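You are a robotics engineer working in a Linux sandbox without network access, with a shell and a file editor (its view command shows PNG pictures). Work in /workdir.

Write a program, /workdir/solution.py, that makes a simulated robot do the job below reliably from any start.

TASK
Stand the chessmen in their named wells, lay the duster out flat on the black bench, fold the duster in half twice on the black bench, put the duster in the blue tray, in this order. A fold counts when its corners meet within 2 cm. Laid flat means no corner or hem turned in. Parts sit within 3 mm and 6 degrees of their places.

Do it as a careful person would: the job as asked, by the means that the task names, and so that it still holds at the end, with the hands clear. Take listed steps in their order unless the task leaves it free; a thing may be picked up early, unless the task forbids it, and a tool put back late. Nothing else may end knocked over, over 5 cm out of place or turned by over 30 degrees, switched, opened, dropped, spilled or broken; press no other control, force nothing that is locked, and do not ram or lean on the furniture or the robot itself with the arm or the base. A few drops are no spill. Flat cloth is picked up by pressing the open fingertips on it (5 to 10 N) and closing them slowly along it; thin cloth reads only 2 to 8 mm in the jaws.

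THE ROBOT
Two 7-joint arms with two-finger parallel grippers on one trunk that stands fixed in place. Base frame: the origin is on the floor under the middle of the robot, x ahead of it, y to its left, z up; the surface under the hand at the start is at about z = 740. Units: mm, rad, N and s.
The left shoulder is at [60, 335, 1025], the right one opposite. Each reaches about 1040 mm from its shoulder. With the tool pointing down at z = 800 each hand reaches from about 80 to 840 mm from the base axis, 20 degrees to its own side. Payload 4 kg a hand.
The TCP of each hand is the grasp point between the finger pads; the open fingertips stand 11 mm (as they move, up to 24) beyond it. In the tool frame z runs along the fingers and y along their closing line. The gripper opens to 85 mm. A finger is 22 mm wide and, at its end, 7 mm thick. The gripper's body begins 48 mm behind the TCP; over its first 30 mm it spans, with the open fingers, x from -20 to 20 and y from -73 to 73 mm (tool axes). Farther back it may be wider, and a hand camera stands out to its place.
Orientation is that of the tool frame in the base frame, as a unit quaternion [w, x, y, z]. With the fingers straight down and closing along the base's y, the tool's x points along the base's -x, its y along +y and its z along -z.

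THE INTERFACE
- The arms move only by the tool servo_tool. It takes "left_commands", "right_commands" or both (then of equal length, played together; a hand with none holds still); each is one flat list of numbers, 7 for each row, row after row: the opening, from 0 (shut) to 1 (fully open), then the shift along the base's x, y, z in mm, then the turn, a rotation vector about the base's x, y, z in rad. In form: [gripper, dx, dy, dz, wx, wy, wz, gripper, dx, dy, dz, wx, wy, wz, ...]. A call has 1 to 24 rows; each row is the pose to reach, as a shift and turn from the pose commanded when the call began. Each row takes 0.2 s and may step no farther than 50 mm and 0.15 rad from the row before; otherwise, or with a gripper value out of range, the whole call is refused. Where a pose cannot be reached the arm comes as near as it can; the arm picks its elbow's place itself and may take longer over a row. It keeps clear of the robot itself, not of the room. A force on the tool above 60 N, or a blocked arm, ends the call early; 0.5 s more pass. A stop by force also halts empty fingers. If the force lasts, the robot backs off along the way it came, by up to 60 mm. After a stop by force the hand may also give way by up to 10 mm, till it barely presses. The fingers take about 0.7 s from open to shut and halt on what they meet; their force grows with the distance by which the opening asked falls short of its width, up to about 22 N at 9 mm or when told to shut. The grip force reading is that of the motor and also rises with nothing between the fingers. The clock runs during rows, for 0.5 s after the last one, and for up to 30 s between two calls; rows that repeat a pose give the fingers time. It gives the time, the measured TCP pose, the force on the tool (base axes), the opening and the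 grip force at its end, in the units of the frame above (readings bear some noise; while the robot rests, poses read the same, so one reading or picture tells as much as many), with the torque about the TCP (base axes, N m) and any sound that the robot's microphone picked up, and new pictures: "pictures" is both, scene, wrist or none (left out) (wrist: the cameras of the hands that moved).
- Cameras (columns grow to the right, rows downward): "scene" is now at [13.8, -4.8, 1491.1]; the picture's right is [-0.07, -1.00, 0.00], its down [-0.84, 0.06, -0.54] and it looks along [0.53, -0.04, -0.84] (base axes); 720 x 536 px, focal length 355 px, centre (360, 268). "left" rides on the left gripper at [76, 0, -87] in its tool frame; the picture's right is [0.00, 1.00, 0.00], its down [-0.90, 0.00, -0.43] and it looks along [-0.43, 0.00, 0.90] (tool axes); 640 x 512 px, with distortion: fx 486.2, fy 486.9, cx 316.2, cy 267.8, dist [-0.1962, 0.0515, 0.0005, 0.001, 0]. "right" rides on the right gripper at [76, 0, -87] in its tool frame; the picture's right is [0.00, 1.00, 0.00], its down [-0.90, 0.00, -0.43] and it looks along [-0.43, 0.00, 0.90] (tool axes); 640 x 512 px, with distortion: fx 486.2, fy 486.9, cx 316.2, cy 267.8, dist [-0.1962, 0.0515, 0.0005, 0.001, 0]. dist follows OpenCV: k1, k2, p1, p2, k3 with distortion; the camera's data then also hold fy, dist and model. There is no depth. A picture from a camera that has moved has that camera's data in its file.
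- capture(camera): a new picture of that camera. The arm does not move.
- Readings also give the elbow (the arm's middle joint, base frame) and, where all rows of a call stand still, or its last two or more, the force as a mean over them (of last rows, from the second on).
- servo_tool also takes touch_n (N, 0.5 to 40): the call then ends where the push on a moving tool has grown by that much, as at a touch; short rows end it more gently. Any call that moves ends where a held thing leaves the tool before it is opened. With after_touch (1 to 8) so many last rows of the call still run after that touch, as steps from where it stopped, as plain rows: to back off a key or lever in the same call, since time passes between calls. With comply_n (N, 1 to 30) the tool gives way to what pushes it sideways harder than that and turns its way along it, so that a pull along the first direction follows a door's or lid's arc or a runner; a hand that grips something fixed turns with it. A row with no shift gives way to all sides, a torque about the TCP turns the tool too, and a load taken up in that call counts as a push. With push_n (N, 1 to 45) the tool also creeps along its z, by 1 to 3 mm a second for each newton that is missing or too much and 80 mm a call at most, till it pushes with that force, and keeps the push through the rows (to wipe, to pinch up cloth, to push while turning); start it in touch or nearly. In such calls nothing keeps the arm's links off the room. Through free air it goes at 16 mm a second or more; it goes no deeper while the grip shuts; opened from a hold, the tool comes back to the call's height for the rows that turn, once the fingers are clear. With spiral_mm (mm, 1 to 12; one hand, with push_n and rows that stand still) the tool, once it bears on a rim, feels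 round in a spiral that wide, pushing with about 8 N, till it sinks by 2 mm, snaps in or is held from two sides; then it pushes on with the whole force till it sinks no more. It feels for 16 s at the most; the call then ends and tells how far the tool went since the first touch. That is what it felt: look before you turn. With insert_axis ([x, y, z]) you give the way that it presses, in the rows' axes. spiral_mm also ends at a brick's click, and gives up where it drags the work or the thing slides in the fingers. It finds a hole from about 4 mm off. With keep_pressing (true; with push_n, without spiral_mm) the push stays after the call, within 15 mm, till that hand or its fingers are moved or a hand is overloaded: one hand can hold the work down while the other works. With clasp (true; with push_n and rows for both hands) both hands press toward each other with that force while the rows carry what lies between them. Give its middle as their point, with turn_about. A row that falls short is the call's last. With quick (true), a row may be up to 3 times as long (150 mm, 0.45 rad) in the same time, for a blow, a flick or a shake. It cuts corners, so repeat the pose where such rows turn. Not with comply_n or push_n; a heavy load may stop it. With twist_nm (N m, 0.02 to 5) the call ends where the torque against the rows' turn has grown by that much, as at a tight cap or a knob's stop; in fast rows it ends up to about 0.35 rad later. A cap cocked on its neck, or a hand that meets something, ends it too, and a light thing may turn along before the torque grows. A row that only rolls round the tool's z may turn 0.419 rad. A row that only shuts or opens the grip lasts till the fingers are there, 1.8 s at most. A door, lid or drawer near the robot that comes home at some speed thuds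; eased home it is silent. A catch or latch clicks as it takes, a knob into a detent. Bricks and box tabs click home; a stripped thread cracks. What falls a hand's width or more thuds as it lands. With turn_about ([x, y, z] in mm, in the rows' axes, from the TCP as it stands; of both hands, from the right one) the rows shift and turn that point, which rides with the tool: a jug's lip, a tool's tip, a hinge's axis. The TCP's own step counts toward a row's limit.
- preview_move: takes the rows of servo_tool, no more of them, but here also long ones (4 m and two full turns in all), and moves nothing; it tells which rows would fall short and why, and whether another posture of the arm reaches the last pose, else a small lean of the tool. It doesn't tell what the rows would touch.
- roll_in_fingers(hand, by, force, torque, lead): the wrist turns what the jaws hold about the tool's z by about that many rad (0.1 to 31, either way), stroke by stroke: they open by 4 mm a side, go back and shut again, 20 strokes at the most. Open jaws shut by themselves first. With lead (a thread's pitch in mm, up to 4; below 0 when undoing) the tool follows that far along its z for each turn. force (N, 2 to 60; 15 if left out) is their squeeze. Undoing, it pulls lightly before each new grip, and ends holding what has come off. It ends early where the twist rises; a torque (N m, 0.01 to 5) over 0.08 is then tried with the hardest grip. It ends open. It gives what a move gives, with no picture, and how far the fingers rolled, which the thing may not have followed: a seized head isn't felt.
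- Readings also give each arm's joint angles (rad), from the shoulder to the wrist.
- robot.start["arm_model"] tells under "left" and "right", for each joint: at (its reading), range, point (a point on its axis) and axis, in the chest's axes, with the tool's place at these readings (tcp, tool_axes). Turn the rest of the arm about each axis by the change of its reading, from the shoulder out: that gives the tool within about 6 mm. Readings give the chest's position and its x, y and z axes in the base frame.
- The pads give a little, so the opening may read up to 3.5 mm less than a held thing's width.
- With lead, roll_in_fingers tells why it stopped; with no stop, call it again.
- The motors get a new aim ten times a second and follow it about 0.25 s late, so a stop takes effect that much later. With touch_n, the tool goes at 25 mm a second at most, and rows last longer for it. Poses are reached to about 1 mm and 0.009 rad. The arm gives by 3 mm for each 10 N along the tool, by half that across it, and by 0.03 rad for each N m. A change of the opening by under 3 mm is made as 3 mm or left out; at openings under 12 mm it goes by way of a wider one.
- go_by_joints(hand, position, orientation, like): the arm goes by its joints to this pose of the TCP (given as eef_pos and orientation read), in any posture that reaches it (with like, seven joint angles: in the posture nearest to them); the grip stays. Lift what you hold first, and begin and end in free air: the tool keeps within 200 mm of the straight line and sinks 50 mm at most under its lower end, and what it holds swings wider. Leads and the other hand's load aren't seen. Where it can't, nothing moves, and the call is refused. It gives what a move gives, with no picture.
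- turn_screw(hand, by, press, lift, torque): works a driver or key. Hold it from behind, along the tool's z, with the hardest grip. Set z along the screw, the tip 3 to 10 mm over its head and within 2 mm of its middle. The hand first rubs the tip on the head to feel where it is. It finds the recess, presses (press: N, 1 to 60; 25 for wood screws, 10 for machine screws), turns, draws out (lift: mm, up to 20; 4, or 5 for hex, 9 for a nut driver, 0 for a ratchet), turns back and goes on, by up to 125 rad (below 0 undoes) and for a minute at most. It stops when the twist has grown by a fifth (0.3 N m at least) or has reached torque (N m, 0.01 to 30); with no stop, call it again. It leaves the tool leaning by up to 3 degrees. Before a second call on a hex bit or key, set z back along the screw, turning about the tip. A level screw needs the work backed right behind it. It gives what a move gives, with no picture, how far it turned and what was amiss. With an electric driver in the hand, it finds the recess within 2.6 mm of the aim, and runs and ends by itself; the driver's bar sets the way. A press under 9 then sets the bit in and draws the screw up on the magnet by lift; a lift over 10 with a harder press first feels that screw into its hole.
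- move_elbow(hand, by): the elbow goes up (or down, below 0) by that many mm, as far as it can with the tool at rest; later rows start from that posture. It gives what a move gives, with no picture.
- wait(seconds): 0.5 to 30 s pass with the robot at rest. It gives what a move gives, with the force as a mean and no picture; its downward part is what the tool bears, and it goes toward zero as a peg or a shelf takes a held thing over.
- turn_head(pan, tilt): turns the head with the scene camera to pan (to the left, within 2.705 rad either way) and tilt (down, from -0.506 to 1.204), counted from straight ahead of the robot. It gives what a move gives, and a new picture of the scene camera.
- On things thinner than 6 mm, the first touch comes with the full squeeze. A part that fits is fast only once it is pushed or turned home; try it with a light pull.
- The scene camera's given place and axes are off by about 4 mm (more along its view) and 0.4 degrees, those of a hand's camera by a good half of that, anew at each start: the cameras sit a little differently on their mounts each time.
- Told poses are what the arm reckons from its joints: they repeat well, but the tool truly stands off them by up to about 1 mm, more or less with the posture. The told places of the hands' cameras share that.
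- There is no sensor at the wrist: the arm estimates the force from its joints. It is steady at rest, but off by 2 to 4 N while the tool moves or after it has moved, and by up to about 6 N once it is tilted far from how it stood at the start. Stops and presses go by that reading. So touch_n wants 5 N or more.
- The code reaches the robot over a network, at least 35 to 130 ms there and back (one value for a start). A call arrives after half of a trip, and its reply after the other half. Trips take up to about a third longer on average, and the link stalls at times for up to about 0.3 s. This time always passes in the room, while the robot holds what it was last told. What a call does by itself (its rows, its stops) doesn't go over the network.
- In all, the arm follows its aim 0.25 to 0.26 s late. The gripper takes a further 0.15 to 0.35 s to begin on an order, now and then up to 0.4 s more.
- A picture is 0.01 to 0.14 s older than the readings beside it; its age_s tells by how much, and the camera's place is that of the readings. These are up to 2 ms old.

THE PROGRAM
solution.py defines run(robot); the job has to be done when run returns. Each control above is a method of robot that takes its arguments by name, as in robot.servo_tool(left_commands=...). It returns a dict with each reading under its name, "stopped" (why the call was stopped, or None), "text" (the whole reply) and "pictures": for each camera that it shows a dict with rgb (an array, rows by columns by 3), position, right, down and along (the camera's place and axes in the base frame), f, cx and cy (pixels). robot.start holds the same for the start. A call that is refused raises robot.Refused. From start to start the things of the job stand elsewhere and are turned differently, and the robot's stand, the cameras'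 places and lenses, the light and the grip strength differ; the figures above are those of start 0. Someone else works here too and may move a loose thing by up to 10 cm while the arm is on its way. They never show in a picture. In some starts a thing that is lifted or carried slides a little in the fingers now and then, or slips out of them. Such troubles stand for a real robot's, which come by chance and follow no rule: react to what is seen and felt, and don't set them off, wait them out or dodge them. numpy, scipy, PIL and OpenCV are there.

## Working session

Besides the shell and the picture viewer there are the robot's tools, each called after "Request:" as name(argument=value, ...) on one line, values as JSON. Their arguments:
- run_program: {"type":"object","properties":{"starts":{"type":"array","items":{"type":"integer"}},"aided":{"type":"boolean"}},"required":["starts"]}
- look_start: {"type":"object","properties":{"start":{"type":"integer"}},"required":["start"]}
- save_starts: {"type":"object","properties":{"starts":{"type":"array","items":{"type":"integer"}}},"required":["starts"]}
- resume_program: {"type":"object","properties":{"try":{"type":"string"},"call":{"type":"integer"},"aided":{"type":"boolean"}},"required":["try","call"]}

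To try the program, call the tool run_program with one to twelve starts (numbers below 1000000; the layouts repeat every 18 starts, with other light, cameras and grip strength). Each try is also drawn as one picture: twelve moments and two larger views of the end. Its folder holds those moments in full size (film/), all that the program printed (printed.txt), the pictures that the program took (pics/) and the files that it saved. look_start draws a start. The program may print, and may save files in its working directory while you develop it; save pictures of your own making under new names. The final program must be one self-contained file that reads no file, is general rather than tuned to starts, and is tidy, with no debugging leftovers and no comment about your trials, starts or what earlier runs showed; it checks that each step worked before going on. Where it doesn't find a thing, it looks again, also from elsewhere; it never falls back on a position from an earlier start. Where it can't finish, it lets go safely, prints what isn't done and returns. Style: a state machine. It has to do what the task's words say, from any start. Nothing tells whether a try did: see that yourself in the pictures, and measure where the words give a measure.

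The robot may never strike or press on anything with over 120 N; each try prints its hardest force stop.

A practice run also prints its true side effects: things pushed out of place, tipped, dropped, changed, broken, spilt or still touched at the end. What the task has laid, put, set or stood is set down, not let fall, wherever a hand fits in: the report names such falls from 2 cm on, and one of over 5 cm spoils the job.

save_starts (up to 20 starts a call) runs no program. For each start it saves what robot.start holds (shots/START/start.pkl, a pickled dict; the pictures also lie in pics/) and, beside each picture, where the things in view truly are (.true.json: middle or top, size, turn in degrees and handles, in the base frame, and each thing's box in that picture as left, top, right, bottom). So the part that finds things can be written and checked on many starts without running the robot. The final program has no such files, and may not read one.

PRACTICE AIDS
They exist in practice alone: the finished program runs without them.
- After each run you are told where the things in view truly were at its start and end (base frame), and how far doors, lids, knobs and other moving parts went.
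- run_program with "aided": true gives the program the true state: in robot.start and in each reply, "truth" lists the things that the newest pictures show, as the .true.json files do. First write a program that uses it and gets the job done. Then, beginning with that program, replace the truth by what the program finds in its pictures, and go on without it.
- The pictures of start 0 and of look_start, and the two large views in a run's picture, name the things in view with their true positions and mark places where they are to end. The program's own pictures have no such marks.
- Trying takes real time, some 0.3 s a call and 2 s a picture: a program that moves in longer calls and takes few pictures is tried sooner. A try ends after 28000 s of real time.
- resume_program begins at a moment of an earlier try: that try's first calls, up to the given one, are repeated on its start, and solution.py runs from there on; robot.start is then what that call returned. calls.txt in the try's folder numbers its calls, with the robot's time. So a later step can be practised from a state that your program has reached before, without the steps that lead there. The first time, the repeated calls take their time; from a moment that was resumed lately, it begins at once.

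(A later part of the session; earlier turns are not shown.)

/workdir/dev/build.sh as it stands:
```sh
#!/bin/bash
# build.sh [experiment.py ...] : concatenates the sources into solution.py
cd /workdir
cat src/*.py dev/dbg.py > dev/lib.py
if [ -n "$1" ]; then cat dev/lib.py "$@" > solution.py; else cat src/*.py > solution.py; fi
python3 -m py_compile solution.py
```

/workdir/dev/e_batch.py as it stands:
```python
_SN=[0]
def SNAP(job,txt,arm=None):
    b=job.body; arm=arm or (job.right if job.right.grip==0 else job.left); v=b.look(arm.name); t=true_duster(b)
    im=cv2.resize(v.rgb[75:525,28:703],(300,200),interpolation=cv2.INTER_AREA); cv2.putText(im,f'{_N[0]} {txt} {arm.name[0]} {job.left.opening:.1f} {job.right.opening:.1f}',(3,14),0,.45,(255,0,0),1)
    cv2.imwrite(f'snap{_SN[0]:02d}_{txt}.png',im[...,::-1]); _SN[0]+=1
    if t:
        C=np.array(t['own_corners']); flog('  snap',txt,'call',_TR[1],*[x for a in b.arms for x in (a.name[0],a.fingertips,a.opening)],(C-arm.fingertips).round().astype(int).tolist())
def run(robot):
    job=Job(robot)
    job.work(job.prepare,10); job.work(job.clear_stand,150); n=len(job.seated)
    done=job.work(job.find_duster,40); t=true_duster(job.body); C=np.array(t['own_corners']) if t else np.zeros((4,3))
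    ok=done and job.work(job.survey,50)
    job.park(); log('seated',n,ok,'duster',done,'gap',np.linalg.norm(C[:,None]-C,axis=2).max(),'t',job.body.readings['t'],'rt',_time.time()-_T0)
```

```bash
cd /workdir; sleep 120; pgrep -f t_zero; cut -c1-150 /tmp/zero.txt | head -70
```

```text
054_8-11 0.54 open 0.98 top 750.0 cz 750 cd 2 [0.15, 0.21, 0.46, 0.54, 0.21, 0.46, -0.51] [293.2, 292.7, 294.6, 290.7]
050_9-23 0.54 open 1.0 top 747.0 cz 745 cd 3 [0.51, 0.41, 0.44, 0.42, 0.54, 0.45, -1.25] [290.5, 298.7, 297.8, 288.4]
054_4-16 0.57 open 1.0 top 748.0 cz 748 cd 4 [0.47, 0.3, 0.4, 0.57, 0.3, 0.35, -2.06] [289.7, 297.4, 298.1, 294.2]
050_9-21 0.57 open 1.0 top 747.0 cz 746 cd 2 [0.57, 0.36, 0.4, 0.52, 0.19, 0.55, -1.65] [289.0, 294.8, 299.2, 294.0]
054_8-12 0.57 open 0.98 top 750.0 cz 750 cd 3 [0.2, 0.19, 0.4, 0.57, 0.21, 0.44, -0.76] [293.6, 292.9, 295.2, 290.9]
050_6-21 0.59 open 1.0 top 752.0 cz 752 cd 4 [0.59, 0.59, 0.3, 0.37, 0.58, 0.45, -1.46] [298.4, 299.5, 291.7, 286.5]
050_9-47 0.63 open 0.99 top 751.0 cz 741 cd 3 [0.51, 0.63, 0.34, 0.49, 0.3, 0.62, -0.06] [286.0, 290.8, 293.0, 298.6]
054_0-08 0.64 open 1.0 top 747.0 cz 741 cd 6 [0.35, 0.04, 0.49, 0.64, 0.12, 0.43, -1.56] [292.5, 296.8, 294.1, 293.6]
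054_0-07 0.65 open 1.0 top 747.0 cz 741 cd 6 [0.31, 0.05, 0.46, 0.65, 0.11, 0.46, -1.4] [292.5, 296.4, 294.1, 293.3]
050_4-14 0.73 open 0.98 top 752.0 cz 752 cd 7 [0.16, 0.34, 0.48, 0.73, 0.13, 0.59, -0.09] [290.9, 294.8, 289.3, 293.8]
050_9-06 0.74 open 1.0 top 748.0 cz 742 cd 2 [0.72, 0.74, 0.43, 0.54, 0.43, 0.5, -1.31] [284.9, 297.0, 301.0, 293.2]
050_6-50 0.74 open 1.0 top 752.0 cz 746 cd 6 [0.49, 0.6, 0.57, 0.74, 0.51, 0.48, -0.12] [286.4, 298.4, 297.1, 286.8]
054_10-10 0.75 open 1.0 top 749.0 cz 742 cd 4 [0.69, 0.67, 0.46, 0.75, 0.33, 0.33, -1.5] [285.6, 293.5, 300.6, 297.4]
054_10-09 0.75 open 1.0 top 749.0 cz 742 cd 3 [0.69, 0.66, 0.51, 0.75, 0.33, 0.32, -1.54] [285.7, 294.0, 300.6, 297.1]
050_6-40 0.79 open 0.98 top 754.0 cz 754 cd 5 [0.78, 0.72, 0.59, 0.66, 0.79, 0.66, 0.44] [294.6, 285.1, 285.7, 301.6]
054_4-11 0.8 open 1.0 top 752.0 cz 752 cd 4 [0.55, 0.45, 0.53, 0.8, 0.45, 0.44, -0.13] [299.0, 292.4, 288.0, 290.6]
050_9-17 0.81 open 1.0 top 751.0 cz 746 cd 4 [0.54, 0.46, 0.51, 0.73, 0.49, 0.81, -0.41] [288.6, 296.3, 299.0, 288.0]
050_6-13 0.85 open 1.0 top 748.0 cz 748 cd 6 [0.21, 0.26, 0.62, 0.85, 0.35, 0.43, -0.46] [290.5, 294.5, 295.3, 290.1]
050_4-21 0.85 open 0.98 top 753.0 cz 753 cd 4 [0.16, 0.46, 0.55, 0.74, 0.27, 0.57, 0.85] [294.7, 293.5, 288.7, 287.9]
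050_4-38 0.86 open 0.99 top 748.0 cz 742 cd 4 [0.17, 0.35, 0.57, 0.86, 0.26, 0.64, -0.54] [294.9, 289.1, 294.5, 292.7]
054_5-08 0.86 open 0.99 top 750.0 cz 750 cd 4 [0.01, 0.19, 0.54, 0.86, 0.18, 0.46, -0.03] [290.9, 292.8, 293.1, 291.7]
054_4-08 0.88 open 1.0 top 752.0 cz 752 cd 5 [0.58, 0.4, 0.58, 0.88, 0.5, 0.41, -0.49] [299.4, 293.3, 288.6, 290.5]
054_7-08 0.9 open 0.99 top 751.0 cz 741 cd 6 [0.57, 0.68, 0.7, 0.9, 0.62, 0.69, -0.12] [285.5, 295.9, 299.2, 291.0]
054_4-09 0.91 open 1.0 top 752.0 cz 752 cd 4 [0.56, 0.45, 0.6, 0.91, 0.47, 0.43, -0.24] [299.1, 293.0, 288.0, 290.6]
054_7-07 0.91 open 0.99 top 751.0 cz 741 cd 5 [0.57, 0.67, 0.71, 0.91, 0.63, 0.71, -0.12] [285.6, 296.1, 299.3, 290.7]
050_9-33 0.93 open 1.0 top 752.0 cz 752 cd 7 [0.56, 0.7, 0.51, 0.63, 0.4, 0.93, -0.27] [289.7, 299.2, 297.6, 285.3]
054_5-09 0.95 open 0.99 top 750.0 cz 750 cd 4 [-0.07, 0.23, 0.6, 0.95, 0.14, 0.45, 0.47] [290.5, 291.2, 292.2, 291.8]
050_6-30 0.97 open 1.0 top 754.0 cz 752 cd 8 [0.67, 0.44, 0.97, 0.93, 0.49, 0.87, -0.27] [288.1, 295.4, 300.3, 288.5]
054_1-18 1.08 open 1.0 top 764.0 cz 764 cd 13 [0.48, 0.21, 0.72, 1.08, 0.23, 0.52, -1.59] [293.0, 298.3, 295.4, 290.7]
054_0-06 1.09 open 1.0 top 753.0 cz 748 cd 12 [0.43, 0.94, 1.09, 0.78, 0.34, 1.06, 0.78] [282.7, 297.7, 291.0, 292.4]
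054_1-08 1.15 open 1.0 top 765.0 cz 765 cd 14 [0.42, 0.57, 0.74, 1.15, 0.47, 0.82, -0.42] [286.8, 297.6, 295.5, 291.3]
054_1-13 1.17 open 0.98 top 764.0 cz 764 cd 14 [0.35, 0.55, 0.88, 1.17, 0.41, 0.94, 0.24] [286.9, 295.2, 296.9, 289.5]
054_5-12 1.23 open 0.98 top 750.0 cz 749 cd 9 [0.49, 0.43, 0.77, 1.23, 0.22, 0.71, 0.93] [289.5, 288.8, 298.4, 288.3]
050_4-56 1.26 open 0.97 top 751.0 cz 751 cd 11 [0.15, 0.63, 1.1, 1.26, 0.32, 0.45, 0.96] [294.7, 292.4, 291.0, 286.1]
054_1-10 1.27 open 0.99 top 764.0 cz 764 cd 15 [0.27, 0.68, 0.97, 1.27, 0.38, 0.78, -0.22] [285.5, 296.0, 293.2, 295.1]
050_4-36 1.28 open 1.0 top 753.0 cz 742 cd 8 [0.65, 0.38, 0.79, 1.28, 0.4, 0.8, -1.23] [288.9, 297.7, 300.1, 289.9]
050_4-52 1.28 open 0.98 top 751.0 cz 750 cd 10 [0.41, 0.54, 0.92, 1.28, 0.37, 0.65, 0.04] [293.8, 297.5, 291.5, 287.1]
050_4-51 1.3 open 0.98 top 751.0 cz 751 cd 12 [0.32, 0.54, 0.98, 1.3, 0.37, 0.65, 0.57] [287.1, 289.7, 296.5, 292.5]
054_1-16 1.3 open 1.0 top 764.0 cz 764 cd 13 [0.5, 0.27, 0.8, 1.3, 0.35, 0.57, -1.22] [291.9, 298.5, 295.9, 290.0]
054_1-14 1.33 open 1.0 top 764.0 cz 764 cd 13 [0.4, 0.51, 0.84, 1.33, 0.38, 0.82, -0.99] [287.3, 297.4, 297.2, 293.1]
054_8-07 1.42 open 0.98 top 752.0 cz 752 cd 13 [0.46, 0.54, 0.85, 1.42, 0.48, 0.58, 1.4] [298.0, 287.1, 287.3, 289.7]
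054_1-12 1.44 open 1.0 top 764.0 cz 764 cd 13 [0.42, 0.66, 0.88, 1.44, 0.41, 0.79, -0.5] [285.7, 297.6, 296.1, 292.8]
054_1-17 1.56 open 1.0 top 764.0 cz 764 cd 13 [0.51, 0.5, 1.03, 1.56, 0.42, 0.71, -0.4] [288.8, 298.6, 297.5, 287.5]
054_1-15 1.57 open 0.98 top 764.0 cz 764 cd 12 [0.78, 0.66, 0.96, 1.57, 0.57, 1.08, -0.14] [290.0, 285.8, 294.4, 301.6]
054_8-08 1.6 open 1.0 top 752.0 cz 752 cd 14 [0.17, 0.36, 1.0, 1.6, 0.14, 0.46, -0.58] [289.1, 294.7, 294.8, 293.7]
050_4-35 1.61 open 0.99 top 755.0 cz 744 cd 11 [0.19, 0.57, 0.96, 1.61, 0.21, 0.56, -0.25] [286.8, 295.0, 295.1, 294.0]
054_5-15 1.61 open 0.98 top 751.0 cz 749 cd 4 [0.31, 1.0, 0.37, 0.4, 0.34, 0.68, 1.61] [289.0, 282.0, 292.0, 296.5]
054_1-11 1.62 open 0.99 top 764.0 cz 764 cd 13 [0.5, 0.71, 1.05, 1.62, 0.58, 0.92, 0.28] [288.7, 285.2, 298.6, 296.6]
050_4-53 1.63 open 0.98 top 751.0 cz 748 cd 6 [0.51, 1.03, 0.58, 0.78, 0.27, 0.86, 1.63] [281.7, 290.9, 289.1, 298.6]
050_9-16 1.68 open 0.98 top 753.0 cz 746 cd 5 [0.46, 1.3, 0.55, 0.83, 0.55, 0.82, 1.68] [298.1, 291.6, 278.7, 292.0]
054_1-06 1.71 open 0.99 top 766.0 cz 766 cd 14 [0.66, 0.49, 1.07, 1.71, 0.49, 0.72, -0.81] [290.5, 300.3, 296.5, 287.6]
054_6-12 1.76 open 0.98 top 754.0 cz 746 cd 9 [0.06, 0.77, 1.25, 1.76, 0.41, 0.63, 1.76] [290.2, 293.2, 293.7, 284.5]
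054_1-09 1.77 open 1.0 top 765.0 cz 765 cd 14 [0.6, 0.58, 1.23, 1.77, 0.43, 0.58, -0.94] [286.6, 290.6, 299.6, 298.7]
054_7-10 1.9 open 0.97 top 750.0 cz 741 cd 15 [0.02, 0.95, 1.32, 1.46, 0.45, 0.8, 1.9] [290.4, 293.2, 282.5, 293.0]
054_1-07 1.92 open 0.99 top 765.0 cz 765 cd 15 [0.55, 0.48, 1.24, 1.92, 0.4, 0.71, -0.75] [287.8, 289.9, 299.0, 297.7]
054_7-12 2.0 open 0.96 top 750.0 cz 741 cd 6 [0.31, 0.85, 0.9, 0.93, 0.35, 0.68, 2.0] [296.4, 283.6, 291.4, 288.7]
054_10-22 2.11 open 0.97 top 760.0 cz 760 cd 12 [0.42, 0.9, 1.19, 1.2, 0.73, 0.75, 2.11] [294.5, 284.1, 283.1, 297.6]
054_3-09 2.33 open 0.97 top 757.0 cz 747 cd 7 [0.49, 1.83, 0.65, 0.97, 0.75, 1.26, 2.33] [298.4, 295.2, 272.8, 292.0]
050_4-34 2.33 open 0.98 top 749.0 cz 749 cd 26 [0.28, 0.77, 1.44, 2.33, 0.27, 0.61, 2.08] [296.1, 290.0, 284.6, 290.4]
050_6-29 2.44 open 0.98 top 757.0 cz 757 cd 12 [0.44, 0.86, 0.86, 1.22, 0.77, 0.81, 2.44] [284.5, 283.5, 292.3, 297.8]
054_4-10 2.46 open 1.0 top 752.0 cz 752 cd 4 [0.58, 0.4, 2.46, 0.87, 0.49, 0.47, -0.3] [299.4, 292.2, 288.6, 290.8]
054_0-19 2.59 open 0.99 top 753.0 cz 753 cd 28 [0.35, 0.3, 1.61, 2.59, 0.18, 0.81, -0.41] [293.0, 296.8, 289.7, 294.3]
054_5-11 2.59 open 0.97 top 749.0 cz 746 cd 24 [0.31, 1.05, 1.51, 2.44, 0.56, 0.6, 2.59] [296.4, 292.4, 287.9, 281.5]
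050_4-37 2.6 open 0.99 top 752.0 cz 744 cd 27 [0.62, 0.4, 1.62, 2.6, 0.28, 0.56, -1.36] [288.6, 294.3, 299.8, 295.6]
054_0-18 2.75 open 0.97 top 753.0 cz 752 cd 23 [0.53, 0.86, 1.47, 2.3, 0.34, 1.01, 2.75] [286.0, 289.3, 283.5, 298.9]
054_8-09 2.87 open 0.97 top 756.0 cz 750 cd 5 [0.22, 1.5, 1.65, 0.91, 0.54, 1.11, 2.87] [295.4, 288.7, 276.5, 292.4]
050_9-15 2.93 open 0.97 top 752.0 cz 752 cd 6 [0.35, 0.82, 2.93, 0.75, 0.31, 0.67, 1.98] [286.9, 283.9, 290.0, 296.8]
054_15-17 2.94 open 0.96 top 753.0 cz 741 cd 9 [0.66, 1.05, 0.81, 1.12, 0.58, 0.73, 2.94] [289.1, 281.5, 284.3, 300.3]
054_15-16 3.01 open 0.96 top 753.0 cz 741 cd 9 [0.69, 1.08, 0.83, 1.1, 0.59, 0.93, 3.01] [288.8, 281.1, 284.1, 300.6]
054_1-05 3.06 open 0.98 top 767.0 cz 767 cd 24 [0.57, 0.88, 2.06, 3.06, 0.46, 0.87, 0.69] [283.4, 298.1, 299.3, 287.8]
```

```bash
cd /workdir; dev/build.sh dev/e_batch.py; python3 dev/lint.py dev/lib.py
```

```text
undefined []
attrs ['Refused', 'SimpleNamespace', 'discard', 'format_exc', 'fun', 'time', 'write']
unused ['brief', 'truth', 'crop', 'load_scan', 'dump_views', 'run_view', 'overlay', 'restore', 'sees']
```

Request:
run_program(starts=[12,1,8,6,0,3,13,2,11,14,16,17], aided=true)

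```text
start 12: the program ran to its end; ended at 840 s after 483 calls; force stops 0; side effects: none; picture: runs/060_start12/film.png
truly, at the start (base frame, mm): cream show stand middle [579.0, 94.0, 752.0], turned -93.0 degrees; red bishop middle [474.0, 187.0, 771.0], turned 140.0 degrees; red queen middle [228.0, 49.0, 779.0], turned -117.0 degrees; red king middle [453.0, 397.0, 786.0], turned 126.0 degrees; red bishop middle [343.0, 261.0, 771.0], turned 80.0 degrees; red rook middle [374.0, 327.0, 766.0], turned -65.0 degrees; red knight middle [344.0, 208.0, 769.0], turned -31.0 degrees; red knight middle [529.0, 311.0, 769.0], turned 59.0 degrees; red rook middle [307.0, 127.0, 766.0], turned -114.0 degrees; duster middle [454.0, -61.0, 758.0], its own corners [[496.0, -96.0, 745.0], [467.0, -171.0, 741.0], [392.0, -89.0, 741.0], [484.0, 34.0, 756.0]], 25% lying open; black bench top [610.0, -70.0, 740.0], turned -90.0 degrees; tray top [440.0, -430.0, 744.0], turned -90.0 degrees; leaflet middle [810.0, 145.0, 873.0], turned -106.0 degrees; blue tray middle [440.0, -430.0, 751.0], turned -90.0 degrees
truly, at the end (base frame, mm): cream show stand middle [579.0, 94.0, 752.0], turned -93.0 degrees; red bishop middle [619.0, 167.0, 787.0], turned 136.0 degrees; red queen middle [617.0, 117.0, 795.0], turned -120.0 degrees; red king middle [614.0, 67.0, 802.0], turned 85.0 degrees; red bishop middle [611.0, 17.0, 787.0], turned 76.0 degrees; red rook middle [555.0, 21.0, 782.0], turned -92.0 degrees; red knight middle [561.0, 120.0, 785.0], turned -94.0 degrees; red knight middle [557.0, 69.0, 785.0], turned -94.0 degrees; red rook middle [563.0, 171.0, 782.0], turned -93.0 degrees; duster middle [433.0, -428.0, 747.0], its own corners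 [[362.0, -362.0, 752.0], [366.0, -362.0, 745.0], [363.0, -361.0, 746.0], [362.0, -363.0, 746.0]], 27% lying open; black bench top [610.0, -70.0, 740.0], turned -90.0 degrees; tray top [440.0, -430.0, 744.0], turned -90.0 degrees; blue tray middle [440.0, -430.0, 751.0], turned -90.0 degrees
seated 8 True duster True gap 8.06 t 839.8 rt 1367.6

start 1: the program ran to its end; ended at 1512 s after 801 calls; force stops 0; side effects: none; picture: runs/060_start1/film.png
truly, at the start (base frame, mm): cream show stand middle [482.0, 428.0, 752.0], turned 83.0 degrees; red bishop middle [292.0, 301.0, 771.0], turned -70.0 degrees; red queen middle [327.0, 248.0, 779.0], turned 150.0 degrees; red king middle [288.0, 354.0, 786.0], turned 15.0 degrees; red bishop middle [328.0, 465.0, 771.0], turned -138.0 degrees; red rook middle [274.0, 466.0, 766.0], turned -160.0 degrees; red knight middle [235.0, 94.0, 769.0], turned -56.0 degrees; red knight middle [518.0, 254.0, 769.0], turned 76.0 degrees; red rook middle [632.0, 320.0, 766.0], turned 74.0 degrees; duster middle [472.0, 161.0, 765.0], its own corners [[542.0, 131.0, 753.0], [495.0, 74.0, 741.0], [407.0, 148.0, 741.0], [489.0, 262.0, 747.0]], 23% lying open; black bench top [610.0, 80.0, 740.0], turned -90.0 degrees; tray top [440.0, -280.0, 744.0], turned -90.0 degrees; blue tray middle [440.0, -280.0, 751.0], turned -90.0 degrees; leaflet middle [797.0, 399.0, 873.0], turned -81.0 degrees
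truly, at the end (base frame, mm): cream show stand middle [482.0, 428.0, 752.0], turned 83.0 degrees; red bishop middle [436.0, 358.0, 787.0], turned -77.0 degrees; red queen middle [444.0, 408.0, 795.0], turned 143.0 degrees; red king middle [450.0, 458.0, 802.0], turned 83.0 degrees; red bishop middle [456.0, 506.0, 787.0], turned -130.0 degrees; red rook middle [512.0, 499.0, 782.0], turned 173.0 degrees; red knight middle [499.0, 401.0, 785.0], turned 82.0 degrees; red knight middle [506.0, 451.0, 785.0], turned 83.0 degrees; red rook middle [492.0, 351.0, 782.0], turned 84.0 degrees; duster middle [491.0, 53.0, 741.0], its own corners [[335.0, 190.0, 741.0], [630.0, 204.0, 743.0], [634.0, -91.0, 741.0], [356.0, -100.0, 741.0]], 98% lying open; black bench top [610.0, 80.0, 740.0], turned -90.0 degrees; tray top [440.0, -280.0, 744.0], turned -90.0 degrees; blue tray middle [440.0, -280.0, 751.0], turned -90.0 degrees
seated 8 False duster False gap 410.32 t 1511.8 rt 3087.19

start 8: the program ran to its end; ended at 1580 s after 845 calls; force stops 0; side effects: none; picture: runs/060_start8/film.png
truly, at the start (base frame, mm): cream show stand middle [599.0, 198.0, 752.0], turned -81.0 degrees; red bishop middle [391.0, 152.0, 771.0], turned -45.0 degrees; red queen middle [434.0, 259.0, 779.0], turned 155.0 degrees; red king middle [576.0, 386.0, 786.0], turned -28.0 degrees; red bishop middle [486.0, 199.0, 771.0], turned 180.0 degrees; red rook middle [346.0, 59.0, 766.0], turned -90.0 degrees; red knight middle [425.0, 537.0, 769.0], turned -39.0 degrees; red knight middle [359.0, 333.0, 769.0], turned 166.0 degrees; red rook middle [402.0, 410.0, 766.0], turned 26.0 degrees; duster middle [653.0, 36.0, 763.0], its own corners [[681.0, 6.0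, 744.0], [651.0, -48.0, 741.0], [597.0, 9.0, 741.0], [680.0, 145.0, 760.0]], 18% lying open; black bench top [710.0, -20.0, 740.0], turned -90.0 degrees; tray top [540.0, -380.0, 744.0], turned -90.0 degrees; blue tray middle [540.0, -380.0, 751.0], turned -90.0 degrees
truly, at the end (base frame, mm): cream show stand middle [599.0, 198.0, 752.0], turned -81.0 degrees; red bishop middle [646.0, 130.0, 787.0], turned -52.0 degrees; red queen middle [631.0, 228.0, 795.0], turned 149.0 degrees; red king middle [638.0, 179.0, 802.0], turned -84.0 degrees; red bishop middle [623.0, 278.0, 787.0], turned 174.0 degrees; red rook middle [568.0, 269.0, 782.0], turned -81.0 degrees; red knight middle [575.0, 219.0, 785.0], turned -81.0 degrees; red knight middle [583.0, 169.0, 785.0], turned -81.0 degrees; red rook middle [591.0, 120.0, 782.0], turned 10.0 degrees; duster middle [525.0, -35.0, 747.0], its own corners [[478.0, 43.0, 741.0], [456.0, 30.0, 741.0], [459.0, 41.0, 747.0], [467.0, 41.0, 744.0]], 25% lying open; black bench top [710.0, -20.0, 740.0], turned -90.0 degrees; tray top [540.0, -380.0, 744.0], turned -90.0 degrees; blue tray middle [540.0, -380.0, 751.0], turned -90.0 degrees
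seated 8 False duster False gap 25.55 t 1580.0 rt 3586.71

start 6: the program ran to its end; ended at 883 s after 506 calls; force stops 0; side effects: none; picture: runs/060_start6/film.png
truly, at the start (base frame, mm): cream show stand middle [560.0, 172.0, 752.0], turned 115.0 degrees; red bishop middle [257.0, 188.0, 771.0], turned 44.0 degrees; red queen middle [363.0, 167.0, 779.0], turned 93.0 degrees; red king middle [336.0, 313.0, 786.0], turned 35.0 degrees; red bishop middle [569.0, 348.0, 771.0], turned 135.0 degrees; red rook middle [309.0, 187.0, 766.0], turned -81.0 degrees; red knight middle [268.0, 401.0, 769.0], turned -132.0 degrees; red knight middle [338.0, 413.0, 769.0], turned 145.0 degrees; red rook middle [329.0, 238.0, 766.0], turned 69.0 degrees; duster middle [456.0, -26.0, 761.0], its own corners [[508.0, -32.0, 745.0], [493.0, -114.0, 747.0], [409.0, -62.0, 741.0], [438.0, 87.0, 741.0]], 22% lying open; black bench top [610.0, -70.0, 740.0], turned -90.0 degrees; tray top [440.0, -430.0, 744.0], turned -90.0 degrees; leaflet middle [862.0, 139.0, 873.0], turned -95.0 degrees
truly, at the end (base frame, mm): cream show stand middle [560.0, 172.0, 752.0], turned 115.0 degrees; red bishop middle [495.0, 226.0, 787.0], turned 38.0 degrees; red queen middle [537.0, 134.0, 795.0], turned 88.0 degrees; red king middle [517.0, 179.0, 802.0], turned 115.0 degrees; red bishop middle [559.0, 88.0, 787.0], turned 130.0 degrees; red rook middle [610.0, 112.0, 782.0], turned -63.0 degrees; red knight middle [589.0, 158.0, 785.0], turned 115.0 degrees; red knight middle [567.0, 204.0, 785.0], turned 114.0 degrees; red rook middle [547.0, 249.0, 782.0], turned 116.0 degrees; duster middle [431.0, -435.0, 747.0], its own corners [[368.0, -509.0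, 746.0], [362.0, -503.0, 748.0], [362.0, -504.0, 747.0], [363.0, -507.0, 746.0]], 27% lying open; black bench top [610.0, -70.0, 740.0], turned -90.0 degrees; tray top [440.0, -430.0, 744.0], turned -90.0 degrees; blue tray middle [440.0, -430.0, 751.0], turned -90.0 degrees
seated 8 True duster True gap 8.72 t 882.8 rt 1476.26

start 0: the program ran to its end; ended at 1513 s after 821 calls; force stops 1, the hardest at 60 N; side effects: none; picture: runs/060_start0/film.png
truly, at the start (base frame, mm): cream show stand middle [578.0, 133.0, 752.0], turned -101.0 degrees; red bishop middle [254.0, 95.0, 771.0], turned 151.0 degrees; red queen middle [478.0, 412.0, 779.0], turned -168.0 degrees; red king middle [399.0, 151.0, 786.0], turned -99.0 degrees; red bishop middle [278.0, 225.0, 771.0], turned 125.0 degrees; red rook middle [261.0, 289.0, 766.0], turned 33.0 degrees; red knight middle [399.0, 244.0, 769.0], turned 15.0 degrees; red knight middle [331.0, 353.0, 769.0], turned 3.0 degrees; red rook middle [292.0, 162.0, 766.0], turned -24.0 degrees; duster middle [494.0, -67.0, 764.0], its own corners [[536.0, -87.0, 740.0], [518.0, -163.0, 741.0], [410.0, -84.0, 743.0], [529.0, 5.0, 741.0]], 20% lying open; black bench top [610.0, -70.0, 740.0], turned -90.0 degrees; tray top [440.0, -430.0, 744.0], turned -90.0 degrees
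truly, at the end (base frame, mm): cream show stand middle [578.0, 133.0, 752.0], turned -101.0 degrees; red bishop middle [599.0, 53.0, 787.0], turned 154.0 degrees; red queen middle [619.0, 150.0, 795.0], turned -164.0 degrees; red king middle [609.0, 101.0, 802.0], turned -101.0 degrees; red bishop middle [628.0, 200.0, 787.0], turned 129.0 degrees; red rook middle [544.0, 64.0, 782.0], turned -12.0 degrees; red knight middle [554.0, 112.0, 785.0], turned -102.0 degrees; red knight middle [563.0, 161.0, 785.0], turned -101.0 degrees; red rook middle [573.0, 210.0, 782.0], turned -10.0 degrees; duster middle [476.0, -123.0, 741.0], its own corners [[327.0, 24.0, 741.0], [596.0, 3.0, 741.0], [620.0, -267.0, 741.0], [333.0, -266.0, 741.0]], 98% lying open; black bench top [610.0, -70.0, 740.0], turned -90.0 degrees; tray top [435.0, -458.0, 744.0], turned -95.0 degrees; blue tray middle [435.0, -458.0, 751.0], turned -95.0 degrees
seated 8 False duster False gap 412.95 t 1513.4 rt 3327.44

start 3: the program ran to its end; ended at 1186 s after 642 calls; force stops 0; side effects: none; picture: runs/060_start3/film.png
truly, at the start (base frame, mm): cream show stand middle [526.0, 182.0, 752.0], turned 116.0 degrees; red bishop middle [283.0, 411.0, 771.0], turned -146.0 degrees; red queen middle [254.0, 169.0, 779.0], turned 90.0 degrees; red king middle [259.0, 304.0, 786.0], turned -106.0 degrees; red bishop middle [434.0, 387.0, 771.0], turned 100.0 degrees; red rook middle [515.0, 352.0, 766.0], turned -65.0 degrees; red knight middle [367.0, 273.0, 769.0], turned 167.0 degrees; red knight middle [385.0, 162.0, 769.0], turned 168.0 degrees; red rook middle [312.0, 143.0, 766.0], turned -15.0 degrees; duster middle [504.0, 5.0, 761.0], its own corners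 [[557.0, -25.0, 746.0], [511.0, -87.0, 741.0], [451.0, -9.0, 741.0], [544.0, 90.0, 766.0]], 20% lying open; black bench top [610.0, -20.0, 740.0], turned -90.0 degrees; tray top [440.0, -380.0, 744.0], turned -90.0 degrees; leaflet middle [800.0, 242.0, 873.0], turned -97.0 degrees; blue tray middle [440.0, -380.0, 751.0], turned -90.0 degrees
truly, at the end (base frame, mm): cream show stand middle [526.0, 182.0, 752.0], turned 116.0 degrees; red bishop middle [527.0, 100.0, 787.0], turned -150.0 degrees; red queen middle [506.0, 144.0, 795.0], turned 86.0 degrees; red king middle [484.0, 189.0, 802.0], turned -68.0 degrees; red bishop middle [462.0, 234.0, 787.0], turned 95.0 degrees; red rook middle [577.0, 123.0, 782.0], turned -64.0 degrees; red knight middle [555.0, 170.0, 785.0], turned 116.0 degrees; red knight middle [533.0, 215.0, 785.0], turned 115.0 degrees; red rook middle [511.0, 258.0, 782.0], turned 26.0 degrees; duster middle [430.0, -373.0, 747.0], its own corners [[362.0, -304.0, 745.0], [366.0, -307.0, 748.0], [362.0, -298.0, 749.0], [366.0, -305.0, 745.0]], 26% lying open; black bench top [610.0, -20.0, 740.0], turned -90.0 degrees; tray top [440.0, -380.0, 744.0], turned -90.0 degrees; blue tray middle [440.0, -380.0, 751.0], turned -90.0 degrees
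seated 8 True duster True gap 9.9 t 1185.8 rt 2365.62

start 13: the program ran to its end; ended at 890 s after 493 calls; force stops 0; side effects: none; picture: runs/060_start13/film.png
truly, at the start (base frame, mm): cream show stand middle [572.0, 228.0, 752.0], turned 57.0 degrees; red bishop middle [320.0, 226.0, 771.0], turned -64.0 degrees; red queen middle [406.0, 294.0, 779.0], turned 115.0 degrees; red king middle [475.0, 495.0, 786.0], turned -113.0 degrees; red bishop middle [355.0, 356.0, 771.0], turned -10.0 degrees; red rook middle [350.0, 404.0, 766.0], turned 174.0 degrees; red knight middle [328.0, 545.0, 769.0], turned -161.0 degrees; red knight middle [347.0, 292.0, 769.0], turned 105.0 degrees; red rook middle [386.0, 226.0, 766.0], turned 137.0 degrees; duster middle [521.0, 106.0, 767.0], its own corners [[562.0, 75.0, 741.0], [521.0, 3.0, 741.0], [476.0, 95.0, 741.0], [539.0, 209.0, 765.0]], 21% lying open; black bench top [660.0, 30.0, 740.0], turned -90.0 degrees; tray top [490.0, -330.0, 744.0], turned -90.0 degrees
truly, at the end (base frame, mm): cream show stand middle [572.0, 228.0, 752.0], turned 57.0 degrees; red bishop middle [583.0, 311.0, 787.0], turned -68.0 degrees; red queen middle [529.0, 227.0, 795.0], turned 112.0 degrees; red king middle [556.0, 268.0, 802.0], turned -124.0 degrees; red bishop middle [502.0, 185.0, 787.0], turned -12.0 degrees; red rook middle [630.0, 280.0, 782.0], turned 148.0 degrees; red knight middle [604.0, 239.0, 785.0], turned 57.0 degrees; red knight middle [576.0, 197.0, 785.0], turned 57.0 degrees; red rook middle [548.0, 154.0, 782.0], turned 144.0 degrees; duster middle [480.0, -332.0, 747.0], its own corners [[408.0, -402.0, 745.0], [413.0, -398.0, 745.0], [412.0, -401.0, 754.0], [409.0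, -399.0, 754.0]], 27% lying open; black bench top [660.0, 30.0, 740.0], turned -90.0 degrees; tray top [490.0, -330.0, 744.0], turned -90.0 degrees; blue tray middle [490.0, -330.0, 751.0], turned -90.0 degrees
seated 8 True duster True gap 9.9 t 889.8 rt 1469.79

start 2: the program ran to its end; ended at 1413 s after 772 calls; force stops 0; side effects: none; picture: runs/060_start2/film.png
truly, at the start (base frame, mm): cream show stand middle [536.0, 348.0, 752.0], turned -153.0 degrees; red bishop middle [384.0, 375.0, 771.0], turned -88.0 degrees; red queen middle [285.0, 439.0, 779.0], turned -148.0 degrees; red king middle [308.0, 561.0, 786.0], turned -20.0 degrees; red bishop middle [270.0, 332.0, 771.0], turned 26.0 degrees; red rook middle [381.0, 543.0, 766.0], turned 86.0 degrees; red knight middle [494.0, 529.0, 769.0], turned -169.0 degrees; red knight middle [326.0, 343.0, 769.0], turned 58.0 degrees; red rook middle [386.0, 286.0, 766.0], turned -3.0 degrees; duster middle [566.0, 137.0, 760.0], its own corners [[603.0, 106.0, 741.0], [564.0, 43.0, 741.0], [525.0, 126.0, 773.0], [602.0, 208.0, 741.0]], 22% lying open; tray top [440.0, -280.0, 744.0], turned -90.0 degrees; leaflet middle [841.0, 344.0, 873.0], turned -87.0 degrees; blue tray middle [440.0, -280.0, 751.0], turned -90.0 degrees
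truly, at the end (base frame, mm): cream show stand middle [536.0, 348.0, 752.0], turned -153.0 degrees; red bishop middle [619.0, 352.0, 787.0], turned -91.0 degrees; red queen middle [576.0, 328.0, 795.0], turned -150.0 degrees; red king middle [530.0, 305.0, 802.0], turned 27.0 degrees; red bishop middle [486.0, 281.0, 787.0], turned -82.0 degrees; red rook middle [461.0, 331.0, 782.0], turned 118.0 degrees; red knight middle [548.0, 377.0, 785.0], turned -152.0 degrees; red knight middle [504.0, 354.0, 785.0], turned -152.0 degrees; red rook middle [594.0, 400.0, 782.0], turned 27.0 degrees; duster middle [432.0, -282.0, 747.0], its own corners [[367.0, -212.0, 748.0], [368.0, -213.0, 745.0], [366.0, -211.0, 745.0], [365.0, -211.0, 746.0]], 27% lying open; black bench top [610.0, 80.0, 740.0], turned -90.0 degrees; tray top [440.0, -283.0, 744.0], turned -91.0 degrees; blue tray middle [440.0, -283.0, 751.0], turned -91.0 degrees
seated 8 True duster True gap 3.74 t 1412.9 rt 2921.19

start 11: the program ran to its end; ended at 725 s after 421 calls; force stops 0; side effects: none; picture: runs/060_start11/film.png
truly, at the start (base frame, mm): cream show stand middle [668.0, 242.0, 752.0], turned -113.0 degrees; red bishop middle [418.0, 338.0, 771.0], turned -161.0 degrees; red queen middle [342.0, 102.0, 779.0], turned 44.0 degrees; red king middle [643.0, 499.0, 786.0], turned -56.0 degrees; red bishop middle [665.0, 435.0, 771.0], turned -117.0 degrees; red rook middle [425.0, 197.0, 766.0], turned -108.0 degrees; red knight middle [530.0, 220.0, 769.0], turned 26.0 degrees; red knight middle [371.0, 249.0, 769.0], turned 125.0 degrees; red rook middle [454.0, 275.0, 766.0], turned -80.0 degrees; duster middle [560.0, 65.0, 760.0], its own corners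 [[628.0, 61.0, 747.0], [612.0, -29.0, 741.0], [475.0, 43.0, 741.0], [548.0, 146.0, 773.0]], 25% lying open; black bench top [710.0, 30.0, 740.0], turned -90.0 degrees; tray top [540.0, -330.0, 744.0], turned -90.0 degrees; blue tray middle [540.0, -330.0, 751.0], turned -90.0 degrees
truly, at the end (base frame, mm): cream show stand middle [668.0, 242.0, 752.0], turned -113.0 degrees; red bishop middle [730.0, 298.0, 787.0], turned -154.0 degrees; red queen middle [712.0, 251.0, 795.0], turned 51.0 degrees; red king middle [692.0, 206.0, 802.0], turned -114.0 degrees; red bishop middle [673.0, 160.0, 787.0], turned -109.0 degrees; red rook middle [679.0, 319.0, 782.0], turned -111.0 degrees; red knight middle [640.0, 226.0, 785.0], turned -112.0 degrees; red knight middle [659.0, 273.0, 785.0], turned -113.0 degrees; red rook middle [622.0, 181.0, 782.0], turned -113.0 degrees; duster middle [534.0, -326.0, 747.0], its own corners [[463.0, -258.0, 746.0], [462.0, -261.0, 746.0], [467.0, -253.0, 751.0], [468.0, -259.0, 745.0]], 27% lying open; black bench top [710.0, 30.0, 740.0], turned -90.0 degrees; tray top [540.0, -330.0, 744.0], turned -90.0 degrees; blue tray middle [540.0, -330.0, 751.0], turned -90.0 degrees
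seated 8 True duster True gap 10.68 t 724.7 rt 1155.95

start 14: the program ran to its end; ended at 971 s after 533 calls; force stops 0; side effects: none; picture: runs/060_start14/film.png
truly, at the start (base frame, mm): cream show stand middle [528.0, 270.0, 752.0], turned -31.0 degrees; red bishop middle [300.0, 388.0, 771.0], turned 55.0 degrees; red queen middle [305.0, 319.0, 779.0], turned -173.0 degrees; red king middle [559.0, 412.0, 786.0], turned -13.0 degrees; red bishop middle [287.0, 447.0, 771.0], turned 32.0 degrees; red rook middle [441.0, 477.0, 766.0], turned -168.0 degrees; red knight middle [285.0, 503.0, 769.0], turned 13.0 degrees; red knight middle [344.0, 243.0, 769.0], turned -154.0 degrees; red rook middle [248.0, 255.0, 766.0], turned 75.0 degrees; duster middle [458.0, 90.0, 760.0], its own corners [[526.0, 83.0, 742.0], [517.0, -7.0, 741.0], [399.0, 114.0, 742.0], [497.0, 204.0, 741.0]], 27% lying open; black bench top [610.0, 30.0, 740.0], turned -90.0 degrees; tray top [440.0, -330.0, 744.0], turned -90.0 degrees; blue tray middle [440.0, -330.0, 751.0], turned -90.0 degrees; leaflet middle [811.0, 221.0, 873.0], turned -94.0 degrees
truly, at the end (base frame, mm): cream show stand middle [528.0, 270.0, 752.0], turned -31.0 degrees; red bishop middle [611.0, 262.0, 787.0], turned 54.0 degrees; red queen middle [526.0, 314.0, 795.0], turned -174.0 degrees; red king middle [569.0, 289.0, 802.0], turned -29.0 degrees; red bishop middle [482.0, 339.0, 787.0], turned 32.0 degrees; red rook middle [454.0, 292.0, 782.0], turned 149.0 degrees; red knight middle [498.0, 265.0, 785.0], turned -31.0 degrees; red knight middle [541.0, 240.0, 785.0], turned -30.0 degrees; red rook middle [583.0, 215.0, 782.0], turned 60.0 degrees; duster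 middle [434.0, -328.0, 747.0], its own corners [[364.0, -259.0, 752.0], [366.0, -264.0, 745.0], [363.0, -260.0, 746.0], [362.0, -264.0, 750.0]], 27% lying open; black bench top [610.0, 30.0, 740.0], turned -90.0 degrees; tray top [440.0, -330.0, 744.0], turned -90.0 degrees; blue tray middle [440.0, -330.0, 751.0], turned -90.0 degrees
seated 8 True duster True gap 8.83 t 970.9 rt 1629.56

start 16: the program ran to its end; ended at 1254 s after 659 calls; force stops 0; side effects: none; picture: runs/060_start16/film.png
truly, at the start (base frame, mm): cream show stand middle [608.0, 242.0, 752.0], turned 124.0 degrees; red bishop middle [357.0, 328.0, 771.0], turned -140.0 degrees; red queen middle [377.0, 242.0, 779.0], turned -114.0 degrees; red king middle [299.0, -64.0, 786.0], turned -150.0 degrees; red bishop middle [367.0, 188.0, 771.0], turned -12.0 degrees; red rook middle [368.0, 80.0, 766.0], turned 11.0 degrees; red knight middle [309.0, 247.0, 769.0], turned 61.0 degrees; red knight middle [308.0, 95.0, 769.0], turned 0.0 degrees; red rook middle [432.0, 104.0, 766.0], turned -16.0 degrees; duster middle [566.0, -40.0, 763.0], its own corners [[620.0, -45.0, 756.0], [543.0, -130.0, 741.0], [520.0, 4.0, 792.0], [596.0, 53.0, 741.0]], 19% lying open; black bench top [660.0, -120.0, 740.0], turned -90.0 degrees; tray top [490.0, -480.0, 744.0], turned -90.0 degrees; blue tray middle [490.0, -480.0, 751.0], turned -90.0 degrees
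truly, at the end (base frame, mm): cream show stand middle [608.0, 242.0, 752.0], turned 124.0 degrees; red bishop middle [620.0, 159.0, 787.0], turned -137.0 degrees; red queen middle [592.0, 202.0, 795.0], turned -111.0 degrees; red king middle [564.0, 242.0, 802.0], turned 126.0 degrees; red bishop middle [536.0, 284.0, 787.0], turned -9.0 degrees; red rook middle [666.0, 190.0, 782.0], turned 35.0 degrees; red knight middle [637.0, 233.0, 785.0], turned 124.0 degrees; red knight middle [610.0, 275.0, 785.0], turned 125.0 degrees; red rook middle [583.0, 315.0, 782.0], turned -57.0 degrees; duster middle [484.0, -482.0, 747.0], its own corners [[416.0, -553.0, 747.0], [417.0, -550.0, 746.0], [419.0, -555.0, 746.0], [420.0, -547.0, 745.0]], 27% lying open; black bench top [660.0, -120.0, 740.0], turned -90.0 degrees; tray top [490.0, -480.0, 744.0], turned -90.0 degrees; blue tray middle [490.0, -480.0, 751.0], turned -90.0 degrees
seated 8 True duster True gap 8.12 t 1253.7 rt 2374.52

start 17: the program ran to its end; ended at 793 s after 450 calls; force stops 0; side effects: none; picture: runs/060_start17/film.png
truly, at the start (base frame, mm): cream show stand middle [558.0, 264.0, 752.0], turned 64.0 degrees; red bishop middle [245.0, 50.0, 771.0], turned -20.0 degrees; red queen middle [409.0, 178.0, 779.0], turned 27.0 degrees; red king middle [257.0, 345.0, 786.0], turned -88.0 degrees; red bishop middle [251.0, 146.0, 771.0], turned -18.0 degrees; red rook middle [396.0, 340.0, 766.0], turned 89.0 degrees; red knight middle [416.0, 510.0, 769.0], turned -160.0 degrees; red knight middle [316.0, 186.0, 769.0], turned -77.0 degrees; red rook middle [331.0, 261.0, 766.0], turned -5.0 degrees; duster middle [528.0, -4.0, 758.0], its own corners [[571.0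, -22.0, 751.0], [547.0, -86.0, 741.0], [485.0, -35.0, 743.0], [552.0, 101.0, 741.0]], 23% lying open; black bench top [610.0, -20.0, 740.0], turned -90.0 degrees; tray top [440.0, -380.0, 744.0], turned -90.0 degrees; leaflet middle [788.0, 285.0, 873.0], turned -90.0 degrees; blue tray middle [440.0, -380.0, 751.0], turned -90.0 degrees
truly, at the end (base frame, mm): cream show stand middle [558.0, 264.0, 752.0], turned 64.0 degrees; red bishop middle [493.0, 212.0, 787.0], turned -16.0 degrees; red queen middle [514.0, 257.0, 795.0], turned 32.0 degrees; red king middle [536.0, 302.0, 802.0], turned -119.0 degrees; red bishop middle [558.0, 347.0, 787.0], turned -13.0 degrees; red rook middle [608.0, 323.0, 782.0], turned 66.0 degrees; red knight middle [565.0, 234.0, 785.0], turned 64.0 degrees; red knight middle [587.0, 279.0, 785.0], turned 64.0 degrees; red rook middle [543.0, 188.0, 782.0], turned -26.0 degrees; duster middle [431.0, -385.0, 747.0], its own corners [[364.0, -459.0, 746.0], [361.0, -452.0, 746.0], [361.0, -455.0, 750.0], [364.0, -451.0, 745.0]], 27% lying open; black bench top [610.0, -20.0, 740.0], turned -90.0 degrees; tray top [440.0, -380.0, 744.0], turned -90.0 degrees; blue tray middle [440.0, -380.0, 751.0], turned -90.0 degrees
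seated 8 True duster True gap 8.06 t 793.4 rt 1290.44
```

```bash
cd /workdir; cp -r src dev/src_v9; python3 dev/brief.py 060 3000
```

```text
start0 19 21 find@330 21 c+ 51 c+ 31 CH+ 59 CC- 94 HC+ 96 CC- 102u0.8 F1(7)u0.8 F2(21)u1.0 c+ 38 HC- 40 40 cc+ 35 35 cc- !spread:; the commanded pose is now the measured one 574! find@1058 32 cc- 40 cc+ 39 cc- 41 cc+ 46 46 CH- 64 HC+ 98 CH-
start1 21 !take:knight has slipped 155! find@316 22 cc- 41 37 CH+ 60 59 CH- 82 CC+ 79 HC- 100 CC- !spread:left : out of reach 410! find@672 101 CC- 98 CC+ 101u1.3 CC- 102 CC- 102 CC- 101u0.7 F1(5)u0.5 F2(11)u0.6 TRAY(14)u1.1 mv 24 c+ 38 cc+ 64 63 HC- 101 CC-
start2 20 find@298 20 c+ 27 cc- 42 41 HC+ 44 45 HC+ 34 34 cc- 46 46 HC+ 40 40 HC- 48 48 CC- 82 CC- 100u1.8 CC- 103u1.2 CC- 104u1.1 CC- 73 73 CC+ 103u0.7 F1(3)u0.6 F2(9)u0.8 TRAY(4)u0.5
start3 18 21 find@324 21 c+ 21 c+ 31 cc- 31 31 HC- 56 56 HC+ 84 cc- 82 HC+ 99 CH- 100u1.9 CC- 97 HC- 102u0.8 F1(13)u0.6 F2(16)u0.7 TRAY(10)u0.7
start6 20 find@286 20 cc- 35 34 c+ 43 c+ 42 cc- 83 82 CC+ 99 HC- 102u0.9 F1(27)u0.4 F2(15)u0.7 TRAY(9)u0.4
start8 17 21 find@342 21 cc+ 21 21 cc+ 26 26 cc- 27 24 cc- 37 35 cc+ 52 CC- 90 CC+ 100 CC- 102u0.9 F1(5)u0.5 F2(122) c+ 23 c+ 33 cc+ 36 36 cc- 42 42 cc- 97 CH+ 90 CC- 101u0.9 F1(6)u0.6 F2(26)u1.9
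start11 24 find@286 24 cc- 39 36 cc+ 76 CH- 101u0.8 F1(7)u0.4 F2(19)u0.8 TRAY(11)u0.6
start12 24 find@298 24 cc- 35 35 cc+ 44 CC- 86 CC+ 98 CC- 103u0.6 F1(9)u0.6 F2(14)u0.6 TRAY(8)u0.6
start13 20 30 find@347 30 cc- 48 46 cc+ 87 HC- 101 CC- 103u1.2 CC- 103u0.7 F1(13)u0.5 F2(13)u0.5 TRAY(10)u0.4
start14 25 26 find@354 26 cc- 37 36 cc+ 41 41 CH+ 78 HH- 101 CC+ 102 CC+ 102u0.8 F1(5)u0.3 F2(10)u0.6 TRAY(9)u0.6
start16 18 find@276 17 c+ 34 cc- 41 40 HC+ 45 45 HC- 83 CH- 71 hh+ 80 HC- 89 CC+ 101u1.6 CC- 100 CC- 98 CC- 102u0.8 F1(8)u0.6 F2(21)u1.0 TRAY(8)u0.8
start17 21 find@288 21 cc- 22 20 cc+ 30 27 c+ 60 CC- 103u0.8 F1(12)u0.9 F2(17)u0.6 TRAY(8)u0.9
```

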